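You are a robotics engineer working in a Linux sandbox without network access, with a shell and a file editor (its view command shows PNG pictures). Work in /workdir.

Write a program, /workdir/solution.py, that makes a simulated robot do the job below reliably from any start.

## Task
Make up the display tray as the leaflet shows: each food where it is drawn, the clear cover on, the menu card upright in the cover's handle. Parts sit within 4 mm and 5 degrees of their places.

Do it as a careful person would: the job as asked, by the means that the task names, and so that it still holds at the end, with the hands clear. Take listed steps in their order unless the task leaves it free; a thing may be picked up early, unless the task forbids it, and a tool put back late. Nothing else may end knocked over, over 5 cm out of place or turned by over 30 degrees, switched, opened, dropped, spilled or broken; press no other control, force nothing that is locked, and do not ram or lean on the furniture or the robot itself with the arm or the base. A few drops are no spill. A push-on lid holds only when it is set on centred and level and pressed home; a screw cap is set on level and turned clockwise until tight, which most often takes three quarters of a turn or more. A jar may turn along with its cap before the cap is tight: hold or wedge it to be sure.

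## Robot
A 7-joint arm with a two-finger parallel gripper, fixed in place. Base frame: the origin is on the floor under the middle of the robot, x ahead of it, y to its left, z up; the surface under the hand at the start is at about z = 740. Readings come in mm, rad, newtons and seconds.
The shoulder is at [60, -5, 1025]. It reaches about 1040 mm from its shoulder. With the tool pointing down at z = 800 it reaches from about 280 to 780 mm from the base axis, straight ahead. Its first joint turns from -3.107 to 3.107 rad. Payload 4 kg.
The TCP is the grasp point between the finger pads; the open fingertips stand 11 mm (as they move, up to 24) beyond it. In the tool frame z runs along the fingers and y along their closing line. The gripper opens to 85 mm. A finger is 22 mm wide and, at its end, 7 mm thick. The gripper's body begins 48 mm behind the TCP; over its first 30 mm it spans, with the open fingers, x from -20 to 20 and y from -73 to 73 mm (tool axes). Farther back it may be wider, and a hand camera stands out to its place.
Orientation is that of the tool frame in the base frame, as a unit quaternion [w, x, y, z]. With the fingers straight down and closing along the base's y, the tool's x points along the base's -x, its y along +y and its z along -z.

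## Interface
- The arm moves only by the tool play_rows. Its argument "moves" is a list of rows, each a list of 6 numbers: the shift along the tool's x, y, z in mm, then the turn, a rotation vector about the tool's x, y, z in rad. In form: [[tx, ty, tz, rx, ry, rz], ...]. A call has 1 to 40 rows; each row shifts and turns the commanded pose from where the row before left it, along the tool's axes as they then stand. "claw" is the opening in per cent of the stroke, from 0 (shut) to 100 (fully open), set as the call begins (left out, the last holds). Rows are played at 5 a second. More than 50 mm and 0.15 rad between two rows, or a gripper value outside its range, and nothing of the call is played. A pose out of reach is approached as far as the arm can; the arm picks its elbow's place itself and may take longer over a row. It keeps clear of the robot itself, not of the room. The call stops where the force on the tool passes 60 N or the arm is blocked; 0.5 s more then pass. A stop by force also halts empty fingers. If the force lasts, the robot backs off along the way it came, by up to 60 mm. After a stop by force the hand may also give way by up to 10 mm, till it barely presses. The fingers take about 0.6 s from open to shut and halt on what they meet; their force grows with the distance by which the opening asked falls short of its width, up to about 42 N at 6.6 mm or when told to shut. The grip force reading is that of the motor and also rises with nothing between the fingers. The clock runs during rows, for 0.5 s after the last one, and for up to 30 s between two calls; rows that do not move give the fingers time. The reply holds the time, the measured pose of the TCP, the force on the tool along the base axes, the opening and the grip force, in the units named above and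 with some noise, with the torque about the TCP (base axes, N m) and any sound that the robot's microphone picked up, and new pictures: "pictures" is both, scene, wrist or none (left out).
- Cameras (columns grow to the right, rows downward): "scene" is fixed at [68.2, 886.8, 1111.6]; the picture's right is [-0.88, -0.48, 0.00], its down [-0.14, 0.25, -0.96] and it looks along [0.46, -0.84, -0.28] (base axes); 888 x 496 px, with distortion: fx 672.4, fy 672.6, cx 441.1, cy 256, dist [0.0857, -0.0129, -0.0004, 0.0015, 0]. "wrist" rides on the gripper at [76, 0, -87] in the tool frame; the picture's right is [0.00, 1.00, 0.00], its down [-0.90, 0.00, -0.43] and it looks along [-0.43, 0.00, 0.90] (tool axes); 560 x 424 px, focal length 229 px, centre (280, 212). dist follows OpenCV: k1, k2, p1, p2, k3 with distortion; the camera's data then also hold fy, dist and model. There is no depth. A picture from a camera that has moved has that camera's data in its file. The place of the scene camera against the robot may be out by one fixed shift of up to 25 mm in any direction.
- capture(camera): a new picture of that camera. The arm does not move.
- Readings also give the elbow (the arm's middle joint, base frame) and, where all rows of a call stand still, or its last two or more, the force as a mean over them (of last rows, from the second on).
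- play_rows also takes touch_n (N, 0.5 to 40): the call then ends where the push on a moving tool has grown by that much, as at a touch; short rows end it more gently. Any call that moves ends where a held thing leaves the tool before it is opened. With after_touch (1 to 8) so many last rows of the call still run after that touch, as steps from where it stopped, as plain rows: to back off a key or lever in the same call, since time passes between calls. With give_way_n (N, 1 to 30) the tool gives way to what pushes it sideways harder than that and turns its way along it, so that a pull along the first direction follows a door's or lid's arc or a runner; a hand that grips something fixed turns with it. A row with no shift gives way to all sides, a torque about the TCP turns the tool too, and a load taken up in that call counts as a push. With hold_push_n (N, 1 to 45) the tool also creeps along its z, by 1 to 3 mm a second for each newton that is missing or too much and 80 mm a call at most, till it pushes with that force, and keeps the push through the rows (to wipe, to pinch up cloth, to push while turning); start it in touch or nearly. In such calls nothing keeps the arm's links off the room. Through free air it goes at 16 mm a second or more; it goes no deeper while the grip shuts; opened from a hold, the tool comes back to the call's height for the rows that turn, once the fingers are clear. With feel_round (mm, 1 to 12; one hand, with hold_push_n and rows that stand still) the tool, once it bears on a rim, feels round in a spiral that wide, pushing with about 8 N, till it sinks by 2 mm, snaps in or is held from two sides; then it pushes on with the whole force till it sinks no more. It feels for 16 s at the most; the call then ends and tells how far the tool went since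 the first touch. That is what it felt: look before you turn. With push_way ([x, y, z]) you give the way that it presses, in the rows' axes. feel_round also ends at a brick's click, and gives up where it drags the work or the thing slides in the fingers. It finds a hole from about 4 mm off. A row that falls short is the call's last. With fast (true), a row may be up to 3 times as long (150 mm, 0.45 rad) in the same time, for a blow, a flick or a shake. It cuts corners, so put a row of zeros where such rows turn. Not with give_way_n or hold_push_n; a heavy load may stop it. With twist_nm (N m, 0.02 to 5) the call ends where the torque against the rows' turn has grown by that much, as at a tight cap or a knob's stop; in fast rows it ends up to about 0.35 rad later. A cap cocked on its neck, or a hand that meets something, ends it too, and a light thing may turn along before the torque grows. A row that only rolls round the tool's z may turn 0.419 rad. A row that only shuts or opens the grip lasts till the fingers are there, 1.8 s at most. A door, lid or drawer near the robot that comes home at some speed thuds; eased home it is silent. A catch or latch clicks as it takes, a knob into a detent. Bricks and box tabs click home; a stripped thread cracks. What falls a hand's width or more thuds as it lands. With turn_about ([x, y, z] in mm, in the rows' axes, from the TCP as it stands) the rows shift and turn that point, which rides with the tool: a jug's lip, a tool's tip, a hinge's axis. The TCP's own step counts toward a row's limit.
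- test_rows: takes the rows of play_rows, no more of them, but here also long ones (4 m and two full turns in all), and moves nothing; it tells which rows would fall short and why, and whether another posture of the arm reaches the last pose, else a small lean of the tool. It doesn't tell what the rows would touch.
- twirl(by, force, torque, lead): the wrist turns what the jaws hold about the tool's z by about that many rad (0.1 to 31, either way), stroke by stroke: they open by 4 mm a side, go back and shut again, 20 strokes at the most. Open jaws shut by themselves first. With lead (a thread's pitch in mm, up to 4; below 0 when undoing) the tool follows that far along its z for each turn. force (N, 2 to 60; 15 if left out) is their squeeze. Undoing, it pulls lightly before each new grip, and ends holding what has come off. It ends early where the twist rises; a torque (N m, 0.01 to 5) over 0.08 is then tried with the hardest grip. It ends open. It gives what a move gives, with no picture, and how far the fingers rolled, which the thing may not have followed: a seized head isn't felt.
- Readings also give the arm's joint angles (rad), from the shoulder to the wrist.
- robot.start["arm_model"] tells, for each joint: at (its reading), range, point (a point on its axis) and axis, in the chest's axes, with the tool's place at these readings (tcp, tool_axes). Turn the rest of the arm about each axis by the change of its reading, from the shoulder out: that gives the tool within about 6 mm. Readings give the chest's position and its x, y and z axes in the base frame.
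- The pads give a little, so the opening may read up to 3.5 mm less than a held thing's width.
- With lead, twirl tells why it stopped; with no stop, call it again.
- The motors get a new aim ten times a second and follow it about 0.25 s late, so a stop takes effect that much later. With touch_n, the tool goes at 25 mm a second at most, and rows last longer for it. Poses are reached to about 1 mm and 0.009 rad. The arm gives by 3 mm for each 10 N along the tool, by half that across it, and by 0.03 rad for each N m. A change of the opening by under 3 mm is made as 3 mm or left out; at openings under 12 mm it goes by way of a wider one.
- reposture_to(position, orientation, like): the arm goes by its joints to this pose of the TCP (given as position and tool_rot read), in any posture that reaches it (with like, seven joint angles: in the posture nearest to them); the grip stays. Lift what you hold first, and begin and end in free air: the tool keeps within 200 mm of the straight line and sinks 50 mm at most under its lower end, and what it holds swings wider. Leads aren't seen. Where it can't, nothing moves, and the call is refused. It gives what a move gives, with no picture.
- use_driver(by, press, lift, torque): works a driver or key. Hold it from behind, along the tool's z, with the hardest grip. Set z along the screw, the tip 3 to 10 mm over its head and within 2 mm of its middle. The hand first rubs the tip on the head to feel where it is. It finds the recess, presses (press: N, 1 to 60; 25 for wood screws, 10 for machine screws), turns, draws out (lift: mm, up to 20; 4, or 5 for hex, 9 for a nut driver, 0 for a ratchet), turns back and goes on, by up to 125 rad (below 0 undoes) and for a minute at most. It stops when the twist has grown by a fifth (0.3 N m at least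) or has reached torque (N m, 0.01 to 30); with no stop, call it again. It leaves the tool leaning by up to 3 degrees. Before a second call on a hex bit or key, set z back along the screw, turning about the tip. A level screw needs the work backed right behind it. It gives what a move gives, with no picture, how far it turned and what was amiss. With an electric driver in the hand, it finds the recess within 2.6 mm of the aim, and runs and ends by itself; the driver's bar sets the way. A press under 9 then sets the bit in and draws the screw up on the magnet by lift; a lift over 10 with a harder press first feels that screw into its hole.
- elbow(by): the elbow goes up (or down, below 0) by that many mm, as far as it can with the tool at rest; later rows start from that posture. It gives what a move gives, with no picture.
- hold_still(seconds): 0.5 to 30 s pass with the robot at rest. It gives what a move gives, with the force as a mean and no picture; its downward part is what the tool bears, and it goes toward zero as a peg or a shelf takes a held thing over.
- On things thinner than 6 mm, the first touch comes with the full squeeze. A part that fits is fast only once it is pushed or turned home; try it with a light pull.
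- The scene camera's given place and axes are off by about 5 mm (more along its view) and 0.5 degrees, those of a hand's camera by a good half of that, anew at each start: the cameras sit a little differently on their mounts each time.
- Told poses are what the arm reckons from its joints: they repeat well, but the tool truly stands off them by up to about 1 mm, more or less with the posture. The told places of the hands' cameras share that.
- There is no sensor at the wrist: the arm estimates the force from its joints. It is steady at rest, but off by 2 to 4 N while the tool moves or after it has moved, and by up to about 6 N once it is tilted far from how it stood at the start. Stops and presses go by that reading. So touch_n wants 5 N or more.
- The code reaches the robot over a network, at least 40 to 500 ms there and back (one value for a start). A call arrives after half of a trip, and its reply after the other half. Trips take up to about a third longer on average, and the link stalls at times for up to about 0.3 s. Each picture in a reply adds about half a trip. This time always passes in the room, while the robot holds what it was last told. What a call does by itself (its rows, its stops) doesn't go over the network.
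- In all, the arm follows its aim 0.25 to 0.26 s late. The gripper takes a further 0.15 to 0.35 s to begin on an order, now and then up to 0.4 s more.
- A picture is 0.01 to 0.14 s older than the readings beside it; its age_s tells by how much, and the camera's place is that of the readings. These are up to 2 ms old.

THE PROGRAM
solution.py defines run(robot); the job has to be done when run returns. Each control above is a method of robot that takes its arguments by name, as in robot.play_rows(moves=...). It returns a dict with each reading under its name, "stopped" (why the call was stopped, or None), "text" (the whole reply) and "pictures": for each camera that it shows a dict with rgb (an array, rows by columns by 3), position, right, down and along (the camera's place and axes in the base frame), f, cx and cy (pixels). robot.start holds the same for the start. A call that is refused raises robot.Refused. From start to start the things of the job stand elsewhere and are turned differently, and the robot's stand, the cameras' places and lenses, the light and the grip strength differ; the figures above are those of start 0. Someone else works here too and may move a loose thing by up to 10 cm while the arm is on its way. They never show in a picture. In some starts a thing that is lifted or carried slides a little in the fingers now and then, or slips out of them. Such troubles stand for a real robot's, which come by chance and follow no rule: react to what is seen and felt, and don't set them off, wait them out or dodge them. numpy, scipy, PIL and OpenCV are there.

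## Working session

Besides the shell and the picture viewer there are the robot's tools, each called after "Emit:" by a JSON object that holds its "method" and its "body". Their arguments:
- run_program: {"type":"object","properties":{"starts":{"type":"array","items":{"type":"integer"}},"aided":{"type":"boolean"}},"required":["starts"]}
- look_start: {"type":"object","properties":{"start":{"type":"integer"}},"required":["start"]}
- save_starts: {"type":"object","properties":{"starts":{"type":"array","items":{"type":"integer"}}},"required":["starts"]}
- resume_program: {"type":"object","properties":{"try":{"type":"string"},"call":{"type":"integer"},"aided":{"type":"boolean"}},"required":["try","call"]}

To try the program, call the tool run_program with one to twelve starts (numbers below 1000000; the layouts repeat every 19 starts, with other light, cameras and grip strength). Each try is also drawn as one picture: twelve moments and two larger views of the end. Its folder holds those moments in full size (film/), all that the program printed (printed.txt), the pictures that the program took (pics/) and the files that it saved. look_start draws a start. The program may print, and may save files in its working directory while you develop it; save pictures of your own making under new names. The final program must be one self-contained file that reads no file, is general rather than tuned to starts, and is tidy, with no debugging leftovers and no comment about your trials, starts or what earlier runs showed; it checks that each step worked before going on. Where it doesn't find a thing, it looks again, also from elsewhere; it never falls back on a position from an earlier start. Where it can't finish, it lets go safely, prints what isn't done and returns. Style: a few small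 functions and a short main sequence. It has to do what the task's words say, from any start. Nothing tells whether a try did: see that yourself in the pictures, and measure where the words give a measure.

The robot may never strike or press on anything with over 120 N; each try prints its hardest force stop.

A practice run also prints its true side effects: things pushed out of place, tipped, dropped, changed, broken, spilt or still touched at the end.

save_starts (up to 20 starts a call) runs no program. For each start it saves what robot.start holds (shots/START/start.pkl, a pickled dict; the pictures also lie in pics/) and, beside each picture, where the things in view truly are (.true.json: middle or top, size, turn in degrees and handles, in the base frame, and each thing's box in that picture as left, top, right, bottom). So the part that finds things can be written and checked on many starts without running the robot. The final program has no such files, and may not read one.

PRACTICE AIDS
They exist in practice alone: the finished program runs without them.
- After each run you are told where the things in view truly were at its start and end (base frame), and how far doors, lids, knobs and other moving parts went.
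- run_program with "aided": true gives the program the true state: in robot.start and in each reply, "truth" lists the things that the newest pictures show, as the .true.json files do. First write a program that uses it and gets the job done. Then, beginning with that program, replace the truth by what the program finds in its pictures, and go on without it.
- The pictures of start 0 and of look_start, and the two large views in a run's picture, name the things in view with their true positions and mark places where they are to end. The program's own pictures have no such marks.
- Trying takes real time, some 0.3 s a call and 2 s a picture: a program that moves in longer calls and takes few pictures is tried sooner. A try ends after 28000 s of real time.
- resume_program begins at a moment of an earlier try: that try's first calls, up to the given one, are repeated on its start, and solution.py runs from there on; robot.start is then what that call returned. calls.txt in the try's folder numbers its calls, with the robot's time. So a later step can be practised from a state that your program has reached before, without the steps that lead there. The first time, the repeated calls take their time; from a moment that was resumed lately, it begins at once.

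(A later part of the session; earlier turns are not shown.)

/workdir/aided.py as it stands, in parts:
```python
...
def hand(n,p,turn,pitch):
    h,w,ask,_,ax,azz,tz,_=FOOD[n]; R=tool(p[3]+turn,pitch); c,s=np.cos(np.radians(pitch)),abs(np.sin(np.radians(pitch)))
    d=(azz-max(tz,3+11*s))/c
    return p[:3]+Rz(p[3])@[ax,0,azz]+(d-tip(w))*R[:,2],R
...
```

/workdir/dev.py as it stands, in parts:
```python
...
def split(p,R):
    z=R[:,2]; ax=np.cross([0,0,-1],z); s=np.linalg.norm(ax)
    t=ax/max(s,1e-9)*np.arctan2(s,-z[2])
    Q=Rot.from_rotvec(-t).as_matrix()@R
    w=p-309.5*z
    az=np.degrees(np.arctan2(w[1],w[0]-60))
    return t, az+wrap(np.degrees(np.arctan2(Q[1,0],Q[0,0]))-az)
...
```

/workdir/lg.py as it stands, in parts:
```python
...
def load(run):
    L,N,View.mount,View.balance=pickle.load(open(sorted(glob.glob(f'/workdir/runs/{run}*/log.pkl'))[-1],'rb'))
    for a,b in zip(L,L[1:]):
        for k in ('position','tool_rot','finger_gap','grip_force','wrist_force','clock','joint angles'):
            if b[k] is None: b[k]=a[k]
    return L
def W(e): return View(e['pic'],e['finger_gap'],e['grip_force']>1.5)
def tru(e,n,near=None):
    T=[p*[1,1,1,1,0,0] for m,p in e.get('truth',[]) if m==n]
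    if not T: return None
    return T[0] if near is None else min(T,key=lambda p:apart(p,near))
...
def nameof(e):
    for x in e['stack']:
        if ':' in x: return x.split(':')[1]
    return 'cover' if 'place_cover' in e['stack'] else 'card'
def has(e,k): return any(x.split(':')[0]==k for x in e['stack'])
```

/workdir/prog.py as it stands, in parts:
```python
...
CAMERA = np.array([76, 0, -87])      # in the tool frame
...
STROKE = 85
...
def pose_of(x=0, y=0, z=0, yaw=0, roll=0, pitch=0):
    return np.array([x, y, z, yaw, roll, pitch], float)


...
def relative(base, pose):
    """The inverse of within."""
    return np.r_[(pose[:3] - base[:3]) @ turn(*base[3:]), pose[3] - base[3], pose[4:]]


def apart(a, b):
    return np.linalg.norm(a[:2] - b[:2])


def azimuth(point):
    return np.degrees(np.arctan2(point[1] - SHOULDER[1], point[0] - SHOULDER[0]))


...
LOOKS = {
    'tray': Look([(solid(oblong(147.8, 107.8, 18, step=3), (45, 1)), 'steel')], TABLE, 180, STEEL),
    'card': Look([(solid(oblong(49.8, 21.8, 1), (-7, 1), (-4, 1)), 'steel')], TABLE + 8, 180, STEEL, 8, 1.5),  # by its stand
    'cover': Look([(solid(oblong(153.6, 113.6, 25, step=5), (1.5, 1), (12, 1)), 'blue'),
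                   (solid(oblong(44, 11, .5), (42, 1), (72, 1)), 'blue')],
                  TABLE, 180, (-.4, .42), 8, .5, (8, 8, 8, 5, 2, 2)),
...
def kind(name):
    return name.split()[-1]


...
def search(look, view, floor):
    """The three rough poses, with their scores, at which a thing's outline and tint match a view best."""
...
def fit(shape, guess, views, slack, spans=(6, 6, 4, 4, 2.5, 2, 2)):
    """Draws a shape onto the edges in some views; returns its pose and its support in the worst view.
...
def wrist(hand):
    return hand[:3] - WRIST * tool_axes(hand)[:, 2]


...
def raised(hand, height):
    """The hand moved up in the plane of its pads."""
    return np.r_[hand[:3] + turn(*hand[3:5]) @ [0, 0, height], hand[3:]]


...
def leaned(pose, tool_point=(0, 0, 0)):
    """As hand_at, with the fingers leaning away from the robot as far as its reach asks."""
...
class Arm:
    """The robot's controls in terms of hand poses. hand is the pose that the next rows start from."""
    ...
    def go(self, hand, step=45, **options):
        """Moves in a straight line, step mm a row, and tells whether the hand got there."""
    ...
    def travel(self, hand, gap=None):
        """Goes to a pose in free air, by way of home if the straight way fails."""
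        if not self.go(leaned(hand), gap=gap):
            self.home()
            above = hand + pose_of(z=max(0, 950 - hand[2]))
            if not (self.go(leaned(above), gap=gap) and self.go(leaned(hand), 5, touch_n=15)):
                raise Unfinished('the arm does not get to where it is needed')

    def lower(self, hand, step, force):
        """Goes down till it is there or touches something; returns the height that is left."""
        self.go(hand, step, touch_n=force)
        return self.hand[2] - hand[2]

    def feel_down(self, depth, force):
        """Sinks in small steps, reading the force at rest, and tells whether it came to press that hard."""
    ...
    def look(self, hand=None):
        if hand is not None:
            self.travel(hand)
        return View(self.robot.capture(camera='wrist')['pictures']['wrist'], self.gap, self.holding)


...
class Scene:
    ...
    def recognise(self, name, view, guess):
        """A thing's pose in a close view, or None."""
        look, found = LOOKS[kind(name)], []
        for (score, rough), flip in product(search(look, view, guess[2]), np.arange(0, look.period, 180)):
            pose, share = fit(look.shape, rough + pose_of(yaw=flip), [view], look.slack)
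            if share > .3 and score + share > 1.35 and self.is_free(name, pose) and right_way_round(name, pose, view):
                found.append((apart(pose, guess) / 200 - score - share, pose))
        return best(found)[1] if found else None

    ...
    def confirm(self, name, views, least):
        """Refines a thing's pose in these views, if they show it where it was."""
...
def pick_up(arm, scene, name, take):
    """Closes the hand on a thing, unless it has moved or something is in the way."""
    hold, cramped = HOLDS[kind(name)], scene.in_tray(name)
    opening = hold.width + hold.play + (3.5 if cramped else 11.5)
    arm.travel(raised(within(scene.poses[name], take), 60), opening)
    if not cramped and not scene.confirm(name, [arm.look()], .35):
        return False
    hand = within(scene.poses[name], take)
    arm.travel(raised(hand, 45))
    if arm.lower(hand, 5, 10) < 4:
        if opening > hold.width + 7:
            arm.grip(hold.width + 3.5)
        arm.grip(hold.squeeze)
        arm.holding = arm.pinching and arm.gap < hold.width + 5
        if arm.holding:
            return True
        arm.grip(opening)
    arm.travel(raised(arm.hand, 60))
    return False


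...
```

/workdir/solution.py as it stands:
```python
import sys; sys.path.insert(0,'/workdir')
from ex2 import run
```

```bash
cd /workdir && cat spy.py lg.py dd2.py show.py t19.py ex2.py; ls; ls runs | tail -30
```

```text
# development wrapper: runs prog.py, logs every call, prints beliefs beside the truth (when aided)
import sys; sys.path.insert(0,'/workdir')
import pickle, numpy as np, prog
from prog import *
N={'display tray':'tray','rice block':'rice','vegetable fritter':'fritter','fried chicken piece':'chicken','tempeh finger':'tempeh','corn round':'corn','watermelon block':'melon','clear tray cover':'cover','menu card':'card','card stand':'stand','portion pan':'pan','leaflet':'leaflet'}
LOG=[]; NOTES=[]; TR=[]; SC=[]
def f(x,d=0): return '('+' '.join(('%.*f'%(d,t)).replace('-0.0','0').replace('-0 ','0 ') for t in x)+')'
def say(*a,show=True):
    t='%d '%len(LOG)+' '.join(map(str,a)); NOTES.append(t)
    if show: print(t)
def truth(n,near):
    T=[p for m,p in TR if m==kind(n)]
    return min(T,key=lambda p:apart(p,near)) if T else None
class Spy:
    def __init__(s,r): s.r=r; s.start=r.start; s.Refused=r.Refused
    def __getattr__(s,k):
        def call(**kw):
            assert len(LOG)<700,'too many calls'
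            r=getattr(s.r,k)(**kw); fr=sys._getframe(1); st=[]
            while fr and fr.f_code.co_name!='run': st.append(fr.f_code.co_name+(':'+fr.f_locals['name'] if isinstance(fr.f_locals.get('name'),str) else '')); fr=fr.f_back
            e=dict(call=k,stack=st[::-1],kw={a:b for a,b in kw.items() if a!='moves'},**{a:r.get(a) for a in('clock','position','tool_rot','finger_gap','grip_force','wrist_force','stopped','joint angles')})
            e['poses']={k:v.copy() for k,v in SC[0].poses.items()} if SC else {}; e['from']=SC[0].arm.hand.copy() if SC else None
            if r.get('pictures'):
                e['pic']=r['pictures']['wrist']
                if r.get('truth'): TR[:]=e['truth']=[(N[t['name']],np.array([*t['centre'][:2],t['foot_top_z'][0],t['yaw']-(90 if t['name'] in('display tray','clear tray cover') else 0),t['tilt'],0.])) for t in r['truth']]
            LOG.append(e); odd=[a for a in r if 'reach' in a or 'sound' in a]
            if (r['stopped'] or odd) and not('changed by as much' in (r['stopped'] or '') and 'set_down' in st): say('!',st[-1],[x for x in st[2:5] if x!='h'],(r['stopped'] or '')[15:60],[(a[:12],str(r[a])[:40]) for a in odd],f(r['position']),r['finger_gap'])
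            return r
        return call
def wrapfn(o,k,after):
    g=getattr(o,k)
    def h(*a,**kw):
        r=g(*a,**kw); after(r,*a,**kw); return r
    setattr(o,k,h)
def on_tray(r,sc,n):
    place=FOODS.get(n,COVER_ON_TRAY); per=LOOKS[kind(n)].period
    if apart(r,place)>25: return
    e=r-place; e[3]=wrap(e[3],per); t,T=truth(n,sc.poses[n]),truth('tray',sc.poses['tray']); x=''
    if t is not None and T is not None:
        T=T*[1,1,1,1,0,0]; d=relative(T,t)-place; d[3]=wrap(d[3],per); x='true '+f(d[[0,1,3,4]],1)
    say(n,f(e[[0,1,3]] if n in FOODS else e,1),x,show=(misfit(n,r,place)>.7 or bool(x) and max(np.hypot(*(d-e)[:2]),abs(wrap(d[3]-e[3],per))/1.25)>2) and not(n=='inner tempeh' and e[1]<-6) or n=='cover' and VERBOSE)
def on_card(r,sc):
    t,T=truth('card',sc.poses['cover']),truth('cover',sc.poses['cover'])
    say('card',None if r is None else f((r-CARD_IN_COVER)[[0,1,2,4]],1),'true',None if t is None or T is None else f((relative(T*[1,1,1,1,0,0],t)-CARD_IN_COVER)[[0,1,2,4]],1))
def on_find(ok,sc,n,*a):
    if not ok: return
    r=sc.poses[n]; t=truth(n,r)
    if t is not None:
        e=relative(t*[1,1,1,1,0,0],r); e[3]=wrap(e[3],LOOKS[kind(n)].period if n!='tray' else 360); say('find',n,f(e[:4],1),'tilt %.0f'%t[4] if t[4]>2 else '',show=n!='card' and max(np.hypot(*e[:2])-1.5,abs(e[3]),t[4],abs(e[2]))>3)
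VERBOSE=False
wrapfn(Scene,'__init__',lambda r,sc,arm:SC.append(sc))
wrapfn(Scene,'find_on_tray',on_tray); wrapfn(Scene,'find_card_on_cover',on_card); wrapfn(Scene,'spot',on_find)
wrapfn(Scene,'survey',lambda r,sc,rad:say('survey',rad,show=len(LOG)>20))
wrapfn(Scene,'recognise',lambda r,sc,n,v,g:r is None and say('no',n,'at',f(g[:2])))
wrapfn(Scene,'confirm',lambda r,sc,n,v,l:r or say('unconfirmed',n,show=n!='tray'))
wrapfn(Scene,'calibrate',lambda r,sc:(say('mount',f(View.mount,1),show=False),on_find(1,sc,'tray')))
wrapfn(prog,'move',lambda r,a,sc,n,*x:r or say('move failed',n,a.gap))
wrapfn(prog,'set_down',lambda r,a,h,hand,**k:r or say('blocked'))
wrapfn(prog,'plan_grip',lambda r,*a:say('plan',f(r[0][3:]),f(r[1][3:]),show=False))
wrapfn(Arm,'home',lambda r,a:'travel' in LOG[-1]['stack'] and say('home'))
def verdict(robot):
    sc=SC[0]; T=None
    seen={}
    for e in LOG[::-1]+[None]:
        if e is None: break
    R=robot.capture(camera='wrist').get('truth',[])+robot.capture(camera='scene').get('truth',[])
    A=[(N[t['name']],np.array([*t['centre'][:2],t['foot_top_z'][0],t['yaw']-(90 if t['name'] in('display tray','clear tray cover') else 0),t['tilt'],0.])) for t in R]
    T=[p for m,p in A if m=='tray'][0]*[1,1,0,1,0,0]+[0,0,740,0,0,0]; out=[]; worst=0
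    for n,place in dict(FOODS,cover=COVER_ON_TRAY,card=COVER_ON_TRAY+CARD_IN_COVER).items():
        c=[relative(T,p)-place for m,p in A if m==kind(n)]
        if not c: out.append(n+' ?'); continue
        d=min(c,key=lambda d:np.hypot(*d[:2])); a=abs(wrap(d[3],LOOKS[kind(n)].period)); r=np.linalg.norm(d[:3])
        out.append('%s %.1f/%.0f%s'%(n[:3],r,a,'/t%.0f'%d[4] if d[4]>1 else '')); worst=max(worst,r/4,a/5,d[4]/5)
    say('END %.2f:'%worst,', '.join(out))
def run(robot,main=prog.run):
    try: main(Spy(robot))
    finally:
        try: verdict(robot)
        except Exception as x: print('no verdict',repr(x))
        pickle.dump((LOG,NOTES,View.mount,View.balance),open('log.pkl','wb')); open('notes.txt','w').write('\n'.join(NOTES))
from dd2 import *
import glob
def load(run):
    L,N,View.mount,View.balance=pickle.load(open(sorted(glob.glob(f'/workdir/runs/{run}*/log.pkl'))[-1],'rb'))
    for a,b in zip(L,L[1:]):
        for k in ('position','tool_rot','finger_gap','grip_force','wrist_force','clock','joint angles'):
            if b[k] is None: b[k]=a[k]
    return L
def W(e): return View(e['pic'],e['finger_gap'],e['grip_force']>1.5)
def tru(e,n,near=None):
    T=[p*[1,1,1,1,0,0] for m,p in e.get('truth',[]) if m==n]
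    if not T: return None
    return T[0] if near is None else min(T,key=lambda p:apart(p,near))
def calls(L,a,b):
    for i,e in enumerate(L[a-1:b],a): print(i,'%.0f'%e['clock'],e['call'][:4],'>'.join(x.split(':')[0] for x in e['stack'] if x!='h')[-48:],np.round(e['position']),e['finger_gap'],e['grip_force'],np.round(e['wrist_force']),(e['stopped'] or '')[15:50])
def H(e):
    w,x,y,z=e['tool_rot']; a=(Rotation.from_quat([x,y,z,w])*Rotation.from_quat([1,0,0,0])).as_euler('ZXY',degrees=True)
    return np.r_[e['position'],a*[1,1,-1]]
def nameof(e):
    for x in e['stack']:
        if ':' in x: return x.split(':')[1]
    return 'cover' if 'place_cover' in e['stack'] else 'card'
def has(e,k): return any(x.split(':')[0]==k for x in e['stack'])
import pickle,numpy as np,cv2,os
from prog import *
from mont import mont
np.set_printoptions(suppress=True,precision=2,linewidth=170)
def V(d): return View(d,d['gap'],d['tag'].split(':')[-1] in('lift','over','set','low','press','grip'))
def tagged(D,*t): return [d for d in D if d['tag'] in t]
def tr(d,n,near=None):
    T=[np.r_[p[:4],0,0]+pose_of(yaw=90*(n=='stand')) for m,p in d['truth'] if m==n]
    if not T: return None
    return T[0] if near is None else min(T,key=lambda p:np.linalg.norm(p[:3]-near[:3]))
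def data(s):
    D=pickle.load(open(f'/workdir/ds/{s}.pkl','rb')); View.balance=white_balance([V(d) for d in tagged(D,'survey')])
    m=np.load(f'/workdir/ds/cal{s}.npy'); View.mount=np.r_[m[:3],m[5],m[3],m[4]]
    return D
def draw(v,shape,pose,box=None,z=2):
    im=np.ascontiguousarray((v.rgb*View.balance)[...,::-1].clip(0,255).astype(np.uint8)); o=np.zeros(2)
    if box:
        c=v.project(placed(np.concatenate([r.reshape(-1,3) for r,_ in shape]).mean(0),pose)); o=np.round(c-np.array(box)/2); im=cv2.warpAffine(im,np.float32([[1,0,-o[0]],[0,1,-o[1]]]),box)
    im=cv2.resize(im,None,fx=z,fy=z,interpolation=cv2.INTER_CUBIC)
    for m in match(shape,pose,v,2): cv2.circle(im,tuple(np.round((m[3:5]-o+.5)*z-.5).astype(int)),0,(255,255,0) if abs(m[7])<1 else (255,0,255),2 if z>=2 else 1)
    return im
from lg import *
import sys
ims=[]
for a in sys.argv[1:]:
    run,i=a.split(':'); L=load(run); i=int(i); e=L[i-1]; n=nameof(e); k=kind(n); v=W(e); t=tru(e,k,np.array(e['pic']['position']))
    q,s=fit(LOOKS[k].shape,t,[v],LOOKS[k].slack); print(a,'from truth',relative(t,q)[:4],'%.2f'%s,'agree %.2f'%agreement(LOOKS[k].shape,q,v,2),end=' ')
    if 'spot:'+n in e['stack']:
        sc,r=min(search(LOOKS[k],v,t[2]),key=lambda r:apart(r[1],t)); q,s=fit(LOOKS[k].shape,r,[v],LOOKS[k].slack); print('rough',relative(t,r)[:4],'%.2f'%sc,'>',relative(t,q)[:4],'%.2f'%s,end='')
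    print()
    ims.append(draw(v,LOOKS[k].shape,q,(150,150),3))
cv2.imwrite('v/show.png',np.vstack([np.hstack((ims+[ims[0]*0]*4)[j:j+4]) for j in range(0,len(ims),4)]))
from lg import *
C=pickle.load(open('cases.pkl','rb')); look=LOOKS['rice']; E=[]
for c in C:
    if c['n']!='rice': continue
    View.mount,View.balance=c['mount'],c['bal']; v=W(c['e']); t=c['t']
    sc,rough=min(search(look,v,t[2]),key=lambda r:apart(r[1],t)); out=[wrap(rough[3]-t[3],180)]
    for st,sp in ((rough,(6,4,2.5,2,2)),(rough,(6,6,4,4,2.5,2,2)),(t,(6,4,2.5,2,2))):
        q,s=fit(look.shape,st,[v],look.slack,sp); out+=[wrap(q[3]-t[3],180),s]
    q,s=max((fit(look.shape,rough+pose_of(yaw=y),[v],look.slack) for y in (-4,0,4)),key=lambda f:f[1]); out+=[wrap(q[3]-t[3],180),s]
    E.append(out)
    if np.abs(out[1::2]).max()>1.6: print(c['run'],c['i'],np.array(out))
print(np.std(E,0),np.mean(E,0))
import sys; sys.path.insert(0,'/workdir')
from prog import *
def run(robot):
    arm=Arm(robot); arm.asked=0; rng=np.random.default_rng(1)
    def get():
        R=robot.capture(camera='wrist')['truth']; g=lambda n:[t for t in R if t['name']==n][0]
        return np.array(g('display tray')['centre']),np.array(g('clear tray cover')['centre']),np.array([[*g(n)['centre'],g(n)['yaw'],g(n)['tilt']] for n in('fried chicken piece','rice block','vegetable fritter')]),g('clear tray cover')['tilt']
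    h0=arm.hand.copy(); T,C,F,_=get(); base=h0[:2]-C[:2]; out=[]
    for k in range(70):
        d=rng.uniform(-3.2,3.2,2); h=h0.copy(); h[:2]=base+T[:2]+d
        arm.go(h); arm.lower(raised(h,-21),2,7); z=arm.hand[2]; T2,C2,F2,tl=get(); 
        jump=np.abs(F2-F).max()>4
        out.append('%s(%.0f %.0f)%.0f%s'%('JUMP' if jump else '',*(C2-T2)[:2],C2[2]-813,'' if tl<1 else 't')); T,F=T2,F2
        arm.go(raised(arm.hand,20),5)
    print(' '.join(out))
Q.pkl
__pycache__
a.out
aided.py
b.out
ba.py
cal0.npy
cases.pkl
chicken.pkl
dd.py
dd2.py
dev.py
ds
eng.py
ev.py
ev2.py
ex1.py
ex2.py
exp.py
fit2.py
fitshape.py
fritter.pkl
judge.py
leafmatch.py
leafout.npz
learn.py
learn2.py
lg.py
lm2.py
mk.py
mont.py
off.py
pics
plan.py
prog.py
prog_a.py
runs
shapes.pkl
shots
show.py
shp.py
solution.py
spy.py
sr.py
srch.py
start0
t.py
t0.py
t10.py
t11.py
t12.py
t13.py
t14.py
t15.py
t16.py
t17.py
t18.py
t19.py
t2.out
t2.py
t20.py
t3.py
t4.py
t5.py
t6.py
t7.py
t8.py
t9.py
tri.py
v
vis.py
wid.py
031_start20
031_start22
032_start22
033_start22
033_start36
033_start40
033_start42
034_start36
034_start42
034_start43
034_start44
034_start45
034_start46
034_start47
034_start48
035_start49
035_start50
035_start51
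035_start52
035_start53
035_start54
035_start55
035_start56
035_start57
035_start58
035_start59
035_start60
036_start52
037_start52
038_start52
```

```bash
cd /workdir && cp prog.py prog_b.py && cat > t21.py <<'E'
from lg import *
import time
for a in ['035_start50:183','035_start50:200','035_start51:42']:
    run,i=a.split(':'); L=load(run); e=L[int(i)-1]; v=W(e); look=LOOKS['rice']; t=tru(e,'rice')
    print(a,e['stack'])
    for sc,r in search(look,v,t[2]):
        if apart(r,t)>20: continue
        t0=time.time(); q,s=fit(look.shape,r,[v],look.slack); print(' rough',relative(t,r)[:4],sc,'>',relative(t,q)[:4],'%.2f'%s,time.time()-t0)
        for y in (-8,-4,0,4,8):
            q2,s=fit(look.shape,q+pose_of(yaw=y),[v],look.slack); print('   ',y,relative(t,q2)[:4],'%.2f'%s)
        g=e['poses'].get('rice')
        if g is not None:
            q2,s=fit(look.shape,g,[v],look.slack); print('   guess',relative(t,g)[:4],relative(t,q2)[:4],'%.2f'%s)
E
python3 t21.py
```

```text
035_start50:183 ['place_food:rice', 'h', 'find_on_tray:rice', 'find:rice', '<genexpr>:rice', 'h', 'spot:rice', 'look_over:rice', 'look']
 rough [-1.8  -6.42  0.    4.33] 1.3933025598526 > [ 0.04 -2.    0.    6.9 ] 0.50 0.008090496063232422
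    -8 [ 0.2  -0.18  0.    0.67] 0.87
    -4 [ 0.21 -0.19  0.    0.61] 0.87
    0 [ 0.22 -0.19  0.    0.67] 0.88
    4 [ 0.21 -0.17  0.    0.65] 0.88
    8 [ 0.21 -0.19  0.    0.65] 0.88
   guess [  0.22  -0.17   0.   180.67] [  0.21  -0.17   0.   180.6 ] 0.87
035_start50:200 ['place_food:rice', 'h', 'find_on_tray:rice', 'find:rice', '<genexpr>:rice', 'h', 'spot:rice', 'look_over:rice', 'look']
 rough [-2.01 -7.37  0.    5.33] 1.3544881343841553 > [-0.31 -2.67  0.    8.35] 0.46 0.009175300598144531
    -8 [ 0.02 -0.3   0.    0.53] 0.88
    -4 [ 0.03 -0.3   0.    0.51] 0.88
    0 [ 0.04 -0.32  0.    0.53] 0.88
    4 [ 0.01 -0.31  0.    0.49] 0.86
    8 [ 0.03 -0.3   0.    0.55] 0.88
   guess [  0.13  -1.2    0.   181.42] [  0.03  -0.31   0.   180.5 ] 0.88
035_start51:42 ['place_food:rice', 'h', 'find_on_tray:rice', 'find:rice', '<genexpr>:rice', 'h', 'spot:rice', 'look_over:rice', 'look']
 rough [  1.56   0.31   0.   179.33] 1.3756041526794434 > [  1.37   1.65   0.   176.56] 0.47 0.009874820709228516
    -8 [  1.89   2.54   0.   172.02] 0.32
    -4 [  1.4    1.7    0.   176.23] 0.42
    0 [  1.38   1.69   0.   176.4 ] 0.41
    4 [  1.38   1.68   0.   176.39] 0.42
    8 [  1.37   1.68   0.   176.39] 0.41
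```

```bash
cd /workdir && cat > t22.py <<'E'
from lg import *
for d in sorted(glob.glob('runs/*/log.pkl')):
    run=d.split('/')[1]
    try: L=load(run)
    except Exception as x: continue
    g=None
    for i,e in enumerate(L):
        if 'stack' not in e: break
        if has(e,'pick_up') and has(e,'grip'): g=i
        if 'left the tool' in (e['stopped'] or '') and g is not None:
            n=nameof(e); nx=[q for q in L[i+1:i+12] if 'truth' in q and tru(q,kind(n)) is not None]
            t=min([p for m,p in nx[0]['truth'] if m==kind(n)],key=lambda p:apart(p,np.array(e['position']))) if nx else None
            print(run,i+1,n,'call+%d'%(i-g),'dt %.1f'%(e['clock']-L[g]['clock']),'in call %.1f'%(e['clock']-L[i-1]['clock']),'moved',np.round(np.array(e['position'])-L[g]['position']),'gap',e['finger_gap'],'land',None if t is None else (np.round(t[:2]-e['position'][:2]),round(t[2]),round(t[4])))
E
python3 t22.py; ls runs | wc -l
```

```text
022_start19 101 chicken call+33 dt 92.3 in call 9.3 moved [-165.   86.  201.] gap 42.6 land (array([-24.,  21.]), 739, 4)
022_start21 122 inner tempeh call+9 dt 25.6 in call 4.7 moved [-216.   22.  252.] gap 21.8 land (array([ 66., -40.]), 740, 0)
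022_start21 153 inner tempeh call+9 dt 25.8 in call 3.9 moved [-296.  214.  228.] gap 21.8 land (array([ 217., -130.]), 0, 0)
022_start33 49 rice call+1 dt 1.8 in call 1.8 moved [ 0. -0. 24.] gap 49.7 land (array([-0., -1.]), 744, 0)
022_start33 100 inner tempeh call+1 dt 1.2 in call 1.2 moved [ 0. -1. 16.] gap 22.1 land (array([-0.,  0.]), 744, 0)
023_start21 122 inner tempeh call+7 dt 10.7 in call 2.3 moved [-352. -352.    5.] gap 22.1 land (array([-2., -1.]), 743, 0)
023_start33 49 rice call+1 dt 1.4 in call 1.4 moved [ 1.  1. 26.] gap 48.7 land (array([-4.,  0.]), 744, 0)
033_start36 75 rice call+21 dt 44.2 in call 3.3 moved [-102. -299.   77.] gap 48.3 land (array([-3.,  2.]), 740, 0)
033_start36 76 rice call+22 dt 44.9 in call 0.7 moved [-102. -299.   76.] gap 48.3 land (array([-3.,  2.]), 740, 0)
033_start36 87 rice call+1 dt 1.8 in call 1.8 moved [ 0.  0. 25.] gap 49.3 land (array([-6., -2.]), 740, 0)
033_start42 94 inner tempeh call+6 dt 8.7 in call 1.9 moved [ -34. -432.   18.] gap 22.7 land (array([-0., -5.]), 743, 0)
034_start36 49 rice call+1 dt 1.8 in call 1.8 moved [ 0. -0. 25.] gap 48.6 land (array([-1.,  0.]), 744, 0)
034_start36 63 rice call+1 dt 2.0 in call 2.0 moved [ 0.  0. 24.] gap 49.6 land (array([-2., -0.]), 744, 0)
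035_start54 30 fritter call+2 dt 2.6 in call 0.8 moved [-1. -0. 44.] gap 44.0 land (array([4., 0.]), 744, 0)
035_start56 51 rice call+3 dt 5.7 in call 3.1 moved [ 121. -489.   68.] gap 48.7 land (array([-5., 97.]), 734, 63)
035_start58 53 rice call+5 dt 8.3 in call 1.7 moved [  76. -446.   53.] gap 47.9 land (array([-5.,  3.]), 743, 0)
035_start60 229 cover call+2 dt 3.1 in call 1.4 moved [ 0. -0. 75.] gap 0.0 land (array([-2., -2.]), 740, 0)
035_start60 265 card call+3 dt 6.1 in call 2.4 moved [-102. -136.  120.] gap 0.0 land (array([91.,  0.]), 740, 90)
111
```

```bash
cd /workdir && grep -H " card " runs/03[45]_*/notes.txt | grep true | sed 's/runs\///; s/\/notes.txt//' ; python3 - <<'E'
import json,glob
d=json.load(open(sorted(glob.glob('/workdir/shots/1019/pics/*scene.true.json'))[0]))
for t in (d if isinstance(d,list) else d.get('things',d)): print(t)
E
```

```text
034_start36:266 card (0.1 1.4 0.3) true (-0.2 1.0 0.0 2.0)
034_start42:260 card None true (-1.0 -0.3 0.0 0.0)
034_start43:252 card (1.2 -1.3 0.3) true (-2.0 0.1 0.0 1.0)
034_start44:267 card (0.7 -1.4 0.2) true (1.1 -0.9 0.0 1.0)
034_start45:270 card (1.3 -1.9 0.4) true (-0.9 1.1 0 2.0)
034_start46:277 card None true (-0.8 1.8 0.0 5.0)
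034_start47:242 card (1.0 -1.5 0.1) true (1.0 0 0.0 1.0)
034_start48:245 card (-1.4 2.4 0.1) true (-1.1 1.9 0 3.0)
035_start50:274 card (-0.4 1.1 0.2 5.3) true (0.6 2.2 0.0 5.0)
035_start50:286 card (0.9 1.1 0.2 5.2) true (-0.3 2.0 0.0 5.0)
035_start50:298 card (-0.4 0.3 0.2 0.6) true (0.0 0.0 0.0 0.0)
035_start51:289 card (-0.8 0.2 0.2 0.3) true (1.0 -0.3 0.0 0.0)
035_start52:260 card (-0.5 -1.0 0.1 -0.6) true (-1.0 -0.2 0.0 0.0)
035_start53:281 card (1.1 -0.1 0.3 -0.6) true (0.1 -1.0 0 0.0)
035_start54:326 card (0.0 -1.5 0.3 -5.7) true (0.0 2.0 0.0 5.0)
035_start54:338 card (0.8 -1.6 0.2 -5.8) true (0.0 2.0 0.0 5.0)
035_start54:350 card (-1.0 -1.1 -0.1 -0.2) true (-1.0 -1.0 0.0 1.0)
035_start55:252 card (0.1 -1.0 -0.2 -0.7) true (0.0 0.0 0.0 0.0)
035_start57:235 card (1.3 -0.5 0.2 -0.2) true (1.4 -1.4 0.0 0.0)
035_start58:323 card (-0.5 0.5 0.3 4.7) true (0.1 -2.0 0.0 5.0)
035_start58:335 card (-0.5 0.3 0.3 1.8) true (0.0 -1.0 0.0 2.0)
035_start59:274 card (-1.0 0.1 0.2 0.3) true (1.0 0 0.0 0.0)
{'name': 'display tray', 'centre': [526.0, 45.0, 763.0], 'size': [216.0, 296.0, 46.0], 'yaw': -101.0, 'tilt': 0, 'foot_top_z': [740.0, 786.0], 'box': [288, 200, 479, 284]}
{'name': 'rice block', 'centre': [541.0, 474.0, 763.0], 'size': [76.0, 54.0, 38.0], 'yaw': 18.0, 'tilt': 0, 'foot_top_z': [744.0, 782.0], 'box': [336, 405, 408, 465]}
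{'name': 'vegetable fritter', 'centre': [570.0, 398.0, 755.0], 'size': [55.0, 50.0, 22.0], 'yaw': -52.0, 'tilt': 0, 'foot_top_z': [744.0, 766.0], 'box': [330, 374, 373, 412]}
{'name': 'fried chicken piece', 'centre': [591.0, 319.0, 759.0], 'size': [71.0, 48.0, 30.0], 'yaw': 25.0, 'tilt': 0, 'foot_top_z': [744.0, 774.0], 'box': [314, 329, 366, 365]}
{'name': 'tempeh finger', 'centre': [436.0, 460.0, 753.0], 'size': [58.0, 26.0, 19.0], 'yaw': 16.0, 'tilt': 0, 'foot_top_z': [744.0, 763.0], 'box': [439, 410, 489, 443]}
{'name': 'tempeh finger', 'centre': [455.0, 410.0, 753.0], 'size': [58.0, 26.0, 19.0], 'yaw': 21.0, 'tilt': 0, 'foot_top_z': [744.0, 763.0], 'box': [421, 380, 469, 411]}
{'name': 'corn round', 'centre': [473.0, 348.0, 761.0], 'size': [46.0, 44.0, 34.0], 'yaw': -72.0, 'tilt': 0, 'foot_top_z': [744.0, 778.0], 'box': [410, 337, 446, 379]}
{'name': 'watermelon block', 'centre': [497.0, 281.0, 757.0], 'size': [41.0, 53.0, 26.0], 'yaw': -76.0, 'tilt': 0, 'foot_top_z': [744.0, 770.0], 'box': [387, 311, 431, 348]}
{'name': 'clear tray cover', 'centre': [629.0, -380.0, 776.0], 'size': [228.0, 308.0, 72.0], 'yaw': 61.0, 'tilt': 0, 'foot_top_z': [740.0, 812.0], 'handles': [[629.0, -380.0, 796.0]], 'box': [269, 127, 426, 192]}
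{'name': 'menu card', 'centre': [742.0, 265.0, 778.0], 'size': [70.0, 3.0, 60.0], 'yaw': -109.0, 'tilt': 2, 'foot_top_z': [748.0, 808.0], 'box': [212, 286, 248, 344]}
{'name': 'portion pan', 'centre': [516.0, 384.0, 746.0], 'size': [260.0, 210.0, 12.0], 'yaw': -72.0, 'tilt': 0, 'foot_top_z': [740.0, 752.0], 'box': [294, 310, 514, 493]}
{'name': 'card stand', 'centre': [743.0, 265.0, 751.0], 'size': [44.0, 100.0, 22.0], 'yaw': -19.0, 'tilt': 0, 'foot_top_z': [740.0, 762.0], 'box': [200, 308, 268, 363]}
```

View /workdir/start0/pics/000_scene.png

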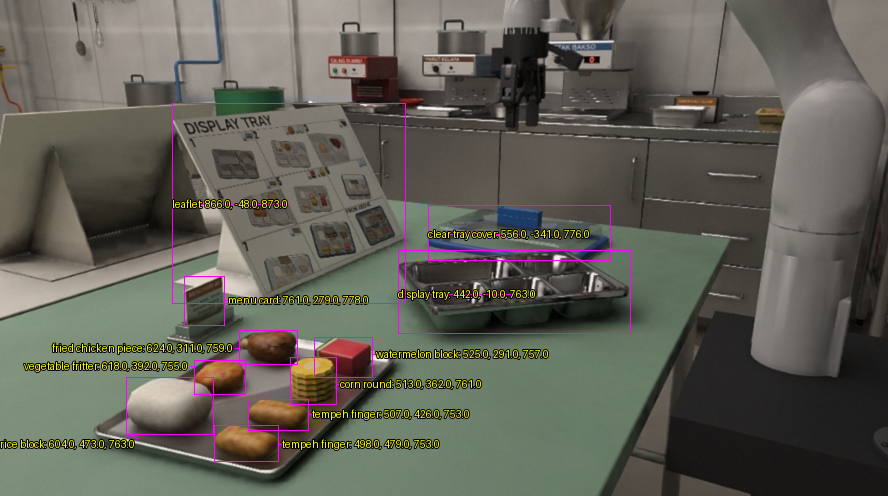

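```bash
cd /workdir && python3 - <<'E'
s=open('prog.py').read()
s=s.replace("scene.confirm(name, [arm.look()], .35):\n        return False","scene.confirm(name, [arm.look()], .22):\n        return False")
s=s.replace("""            pose, share = fit(look.shape, rough + pose_of(yaw=flip), [view], look.slack)
""","""            pose, _ = fit(look.shape, rough + pose_of(yaw=flip), [view], look.slack)
            pose, share = fit(look.shape, pose, [view], look.slack)
""")
open('prog.py','w').write(s)
E
cp prog.py solution.py; tail -3 runs/035_start60/calls.txt; grep -n "^26[0-9]" runs/035_start60/calls.txt | cut -c1-200; python3 - <<'E'
import pickle
d=pickle.load(open('/workdir/shots/1019/start.pkl','rb'))
print(d['arm_model'])
E
```

```text
355 819.2 s play_rows
356 819.6 s capture
357 820.1 s capture
260:260 590.2 s play_rows
261:261 593.1 s play_rows
262:262 596.0 s play_rows
263:263 598.5 s play_rows
264:264 599.7 s play_rows
265:265 602.1 s play_rows
266:266 603.9 s hold_still
267:267 606.7 s play_rows
268:268 608.0 s play_rows
269:269 610.0 s play_rows
{'at': [0.7271, 0.46059, -0.04625, 1.40394, 0.02182, 1.27776, 2.36911], 'range': [[-3.05433, 3.05433], [-2.19911, 2.19911], [-3.05433, 3.05433], [0.03491, 2.53073], [-3.05433, 3.05433], [-2.04204, 2.04204], [-3.05433, 3.05433]], 'point': [[60.0, 0.0, -128.4], [63.6, -4.0, 0.0], [137.7, 53.4, 188.5], [203.1, 120.1, 377.0], [341.3, 264.3, 317.0], [413.6, 335.3, 286.3], [413.5, 335.4, 118.9]], 'axis': [[0.0, 0.0, 1.0], [-0.6647, 0.7471, 0.0], [-0.332, -0.2954, -0.8958], [-0.6949, 0.7188, 0.0205], [-0.6841, -0.6697, 0.289], [-0.6996, 0.7146, -0.0003], [-0.0001, 0.0003, 1.0]], 'slides': [False, False, False, False, False, False, False], 'tcp': [413.5, 335.4, -23.2], 'tool_axes': [[-1.0, -0.0022, -0.0001], [-0.0022, 1.0, -0.0003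], [0.0001, -0.0003, -1.0]]}
```

Emit:
{"method": "run_program", "body": {"starts": [61]}}

```text
start 61: the program ran to its end; ended at 592 s after 326 calls; force stops 0; side effects: none; picture: runs/039_start61/film.png
truly, at the start (base frame, mm): display tray middle [511.0, -93.0, 763.0], turned 73.0 degrees; rice block middle [551.0, 345.0, 763.0], turned 22.0 degrees; vegetable fritter middle [585.0, 271.0, 755.0], turned -48.0 degrees; fried chicken piece middle [612.0, 194.0, 759.0], turned 29.0 degrees; tempeh finger middle [447.0, 323.0, 753.0], turned 20.0 degrees; tempeh finger middle [470.0, 274.0, 753.0], turned 25.0 degrees; corn round middle [492.0, 214.0, 761.0], turned -68.0 degrees; watermelon block middle [522.0, 148.0, 757.0], turned -72.0 degrees; clear tray cover middle [589.0, -445.0, 776.0], turned -28.0 degrees; menu card middle [770.0, 27.0, 778.0], turned -97.0 degrees; portion pan middle [533.0, 253.0, 746.0], turned -68.0 degrees
truly, at the end (base frame, mm): display tray middle [512.0, -95.0, 763.0], turned 74.0 degrees; rice block middle [441.0, -29.0, 762.0], turned 74.0 degrees; vegetable fritter middle [513.0, -48.0, 754.0], turned 74.0 degrees; fried chicken piece middle [604.0, -76.0, 758.0], turned 133.0 degrees; tempeh finger middle [418.0, -100.0, 753.0], turned -15.0 degrees; tempeh finger middle [410.0, -131.0, 753.0], turned -19.0 degrees; corn round middle [498.0, -144.0, 760.0], turned -81.0 degrees; watermelon block middle [583.0, -168.0, 756.0], turned 164.0 degrees; clear tray cover middle [513.0, -94.0, 813.0], turned 74.0 degrees; menu card middle [512.0, -93.0, 865.0], turned 164.0 degrees; portion pan middle [533.0, 253.0, 746.0], turned -68.0 degrees; card stand middle [771.0, 26.0, 751.0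], turned -7.0 degrees
The tray is made up.
```

```bash
cd /workdir && cat > ex3.py <<'E'
import sys; sys.path.insert(0,'/workdir')
from prog import *
def run(robot):
    arm=Arm(robot)
    def get(n):
        R=robot.capture(camera='wrist')['truth']+robot.capture(camera='scene')['truth']; return [t for t in R if t['name']==n][0]
    arm.travel(pose_of(*arm.hand[:2],960,arm.hand[3]),STROKE)
    c=get('menu card'); print(c); print(arm.hand)
    p=pose_of(*c['centre'][:2],740,0)
    arm.look(leaned(pose_of(*p[:3],azimuth(p)),CAMERA+(0,0,190)))
    print(get('clear tray cover'))
E
printf "import sys; sys.path.insert(0,'/workdir')\nfrom ex3 import run\n" > solution.py
```

```text
(no output)
```

Emit:
{"method": "resume_program", "body": {"try": "035_start60", "call": 267, "aided": true}}

```text
start 60: the program ran to its end; ended at 613 s after 7 calls; force stops 0; side effects: none; picture: runs/040_start60/film.png
truly, at the start (base frame, mm): display tray middle [595.0, -70.0, 763.0], turned -95.0 degrees; rice block middle [571.0, 429.0, 763.0], turned 1.0 degrees; vegetable fritter middle [576.0, 347.0, 755.0], turned -69.0 degrees; fried chicken piece middle [574.0, 266.0, 759.0], turned 8.0 degrees; tempeh finger middle [467.0, 446.0, 753.0], turned -1.0 degrees; tempeh finger middle [470.0, 393.0, 753.0], turned 4.0 degrees; corn round middle [469.0, 328.0, 761.0], turned -89.0 degrees; watermelon block middle [473.0, 257.0, 757.0], turned -93.0 degrees; clear tray cover middle [640.0, -391.0, 776.0], turned 98.0 degrees; menu card middle [783.0, 185.0, 778.0], turned -88.0 degrees; portion pan middle [521.0, 350.0, 746.0], turned -89.0 degrees; card stand middle [784.0, 185.0, 751.0], turned 2.0 degrees
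truly, at the end (base frame, mm): display tray middle [594.0, -69.0, 763.0], turned -95.0 degrees; rice block middle [677.0, -118.0, 762.0], turned 84.0 degrees; vegetable fritter middle [603.0, -114.0, 754.0], turned -96.0 degrees; fried chicken piece middle [506.0, -106.0, 758.0], turned -37.0 degrees; tempeh finger middle [685.0, -42.0, 753.0], turned -6.0 degrees; tempeh finger middle [689.0, -12.0, 753.0], turned -5.0 degrees; corn round middle [599.0, -17.0, 760.0], turned -95.0 degrees; watermelon block middle [510.0, -11.0, 756.0], turned -5.0 degrees; clear tray cover middle [595.0, -70.0, 813.0], turned 85.0 degrees; menu card middle [771.0, 47.0, 741.0], turned -47.0 degrees; card stand middle [786.0, 185.0, 751.0], turned 3.0 degrees; leaflet middle [929.0, -10.0, 873.0], turned -90.0 degrees; portion pan middle [521.0, 350.0, 746.0], turned -89.0 degrees
{'name': 'menu card', 'centre': [771.0, 47.0, 741.0], 'size': [70.0, 3.0, 60.0], 'yaw': -47.0, 'tilt': 90, 'foot_top_z': [740.0, 743.0]}
[680.3         46.6        960.         -43.09167851   0.
   0.        ]
{'name': 'clear tray cover', 'centre': [595.0, -70.0, 813.0], 'size': [228.0, 308.0, 72.0], 'yaw': 85.0, 'tilt': 0, 'foot_top_z': [777.0, 849.0], 'handles': [[595.0, -70.0, 833.0]]}
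```

```bash
cd /workdir && ls runs/040_start60 runs/040_start60/pics; python3 - <<'E'
import cv2,glob,numpy as np
f=sorted(glob.glob('/workdir/runs/040_start60/pics/*wrist.png'))
s=sorted(glob.glob('/workdir/runs/040_start60/pics/*scene.png'))
a=cv2.imread(f[-1]); b=cv2.imread(s[-1]); b=cv2.resize(b,None,fx=424/496,fy=424/496)
cv2.imwrite('/workdir/v/a.png',np.hstack([a,b]))
E
```

```text
runs/040_start60:
calls.txt
film
film.png
pics
printed.txt
solution.py

runs/040_start60/pics:
310_wrist.json
310_wrist.png
311_scene.json
311_scene.png
313_wrist.json
313_wrist.png
314_wrist.json
314_wrist.png
315_scene.json
315_scene.png
```

View /workdir/v/a.png

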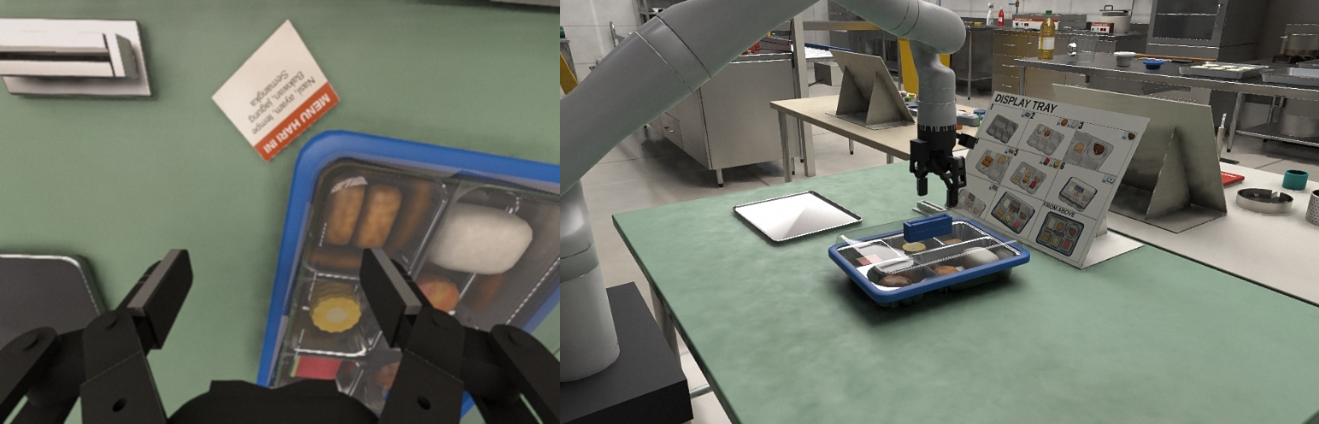

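```bash
cd /workdir && cat > ex3.py <<'E'
import sys; sys.path.insert(0,'/workdir')
from prog import *
def run(robot):
    arm=Arm(robot)
    def get(n):
        R=robot.capture(camera='wrist')['truth']+robot.capture(camera='scene')['truth']; return [t for t in R if t['name']==n][0]
    arm.travel(pose_of(*arm.hand[:2],900,arm.hand[3]),77)
    p=pose_of(771,47,740,-137)
    arm.travel(p+pose_of(z=60)); print(arm.lower(p+pose_of(z=20),5,8),arm.hand,arm.gap)
    print(arm.feel_down(10,3),arm.hand)
    arm.go(raised(arm.hand,2.5),2)
    for g in (73,70,67):
        r=robot.play_rows(moves=[[0]*6]*8,claw=g/.85); print(g,r['finger_gap'],r['grip_force'],r['wrist_force'],r.get('sound'))
    arm.go(raised(arm.hand,25),5); print(get('menu card'),arm.gap)
    arm.go(raised(arm.hand,60),15); print(get('menu card'),arm.gap)
E
```

```text
(no output)
```

Emit:
{"method": "resume_program", "body": {"try": "035_start60", "call": 267, "aided": true}}

```text
start 60: the program ran to its end; ended at 644 s after 22 calls; force stops 0; side effects: show card is still touched; picture: runs/041_start60/film.png
truly, at the start (base frame, mm): display tray middle [595.0, -70.0, 763.0], turned -95.0 degrees; rice block middle [571.0, 429.0, 763.0], turned 1.0 degrees; vegetable fritter middle [576.0, 347.0, 755.0], turned -69.0 degrees; fried chicken piece middle [574.0, 266.0, 759.0], turned 8.0 degrees; tempeh finger middle [467.0, 446.0, 753.0], turned -1.0 degrees; tempeh finger middle [470.0, 393.0, 753.0], turned 4.0 degrees; corn round middle [469.0, 328.0, 761.0], turned -89.0 degrees; watermelon block middle [473.0, 257.0, 757.0], turned -93.0 degrees; clear tray cover middle [640.0, -391.0, 776.0], turned 98.0 degrees; menu card middle [783.0, 185.0, 778.0], turned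 -88.0 degrees; portion pan middle [521.0, 350.0, 746.0], turned -89.0 degrees; card stand middle [784.0, 185.0, 751.0], turned 2.0 degrees
truly, at the end (base frame, mm): display tray middle [594.0, -69.0, 763.0], turned -95.0 degrees; rice block middle [677.0, -118.0, 762.0], turned 84.0 degrees; vegetable fritter middle [603.0, -114.0, 754.0], turned -96.0 degrees; fried chicken piece middle [506.0, -106.0, 758.0], turned -37.0 degrees; tempeh finger middle [685.0, -42.0, 753.0], turned -6.0 degrees; tempeh finger middle [689.0, -12.0, 753.0], turned -5.0 degrees; corn round middle [599.0, -17.0, 760.0], turned -95.0 degrees; watermelon block middle [510.0, -11.0, 756.0], turned -5.0 degrees; clear tray cover middle [595.0, -70.0, 813.0], turned 85.0 degrees; menu card middle [770.0, 47.0, 825.0], turned -47.0 degrees; leaflet middle [929.0, -10.0, 873.0], turned -90.0 degrees; card stand middle [786.0, 185.0, 751.0], turned 3.0 degrees; portion pan middle [521.0, 350.0, 746.0], turned -89.0 degrees
0.0 [ 771.   47.  760. -137.    0.    0.] 77.5
True [ 771.    47.   753.7 -137.     0.     0. ]
73 73.7 0.6 [0.0, 0.4, 2.0] None
70 69.9 1.4 [0.5, 0.8, 4.1] None
67 69.9 20.4 [-0.4, 0.6, 4.2] None
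{'name': 'menu card', 'centre': [770.0, 47.0, 765.0], 'size': [70.0, 3.0, 60.0], 'yaw': -47.0, 'tilt': 90, 'foot_top_z': [763.0, 766.0]} 69.9
{'name': 'menu card', 'centre': [771.0, 47.0, 825.0], 'size': [70.0, 3.0, 60.0], 'yaw': -47.0, 'tilt': 90, 'foot_top_z': [823.0, 826.0]} 69.9
```

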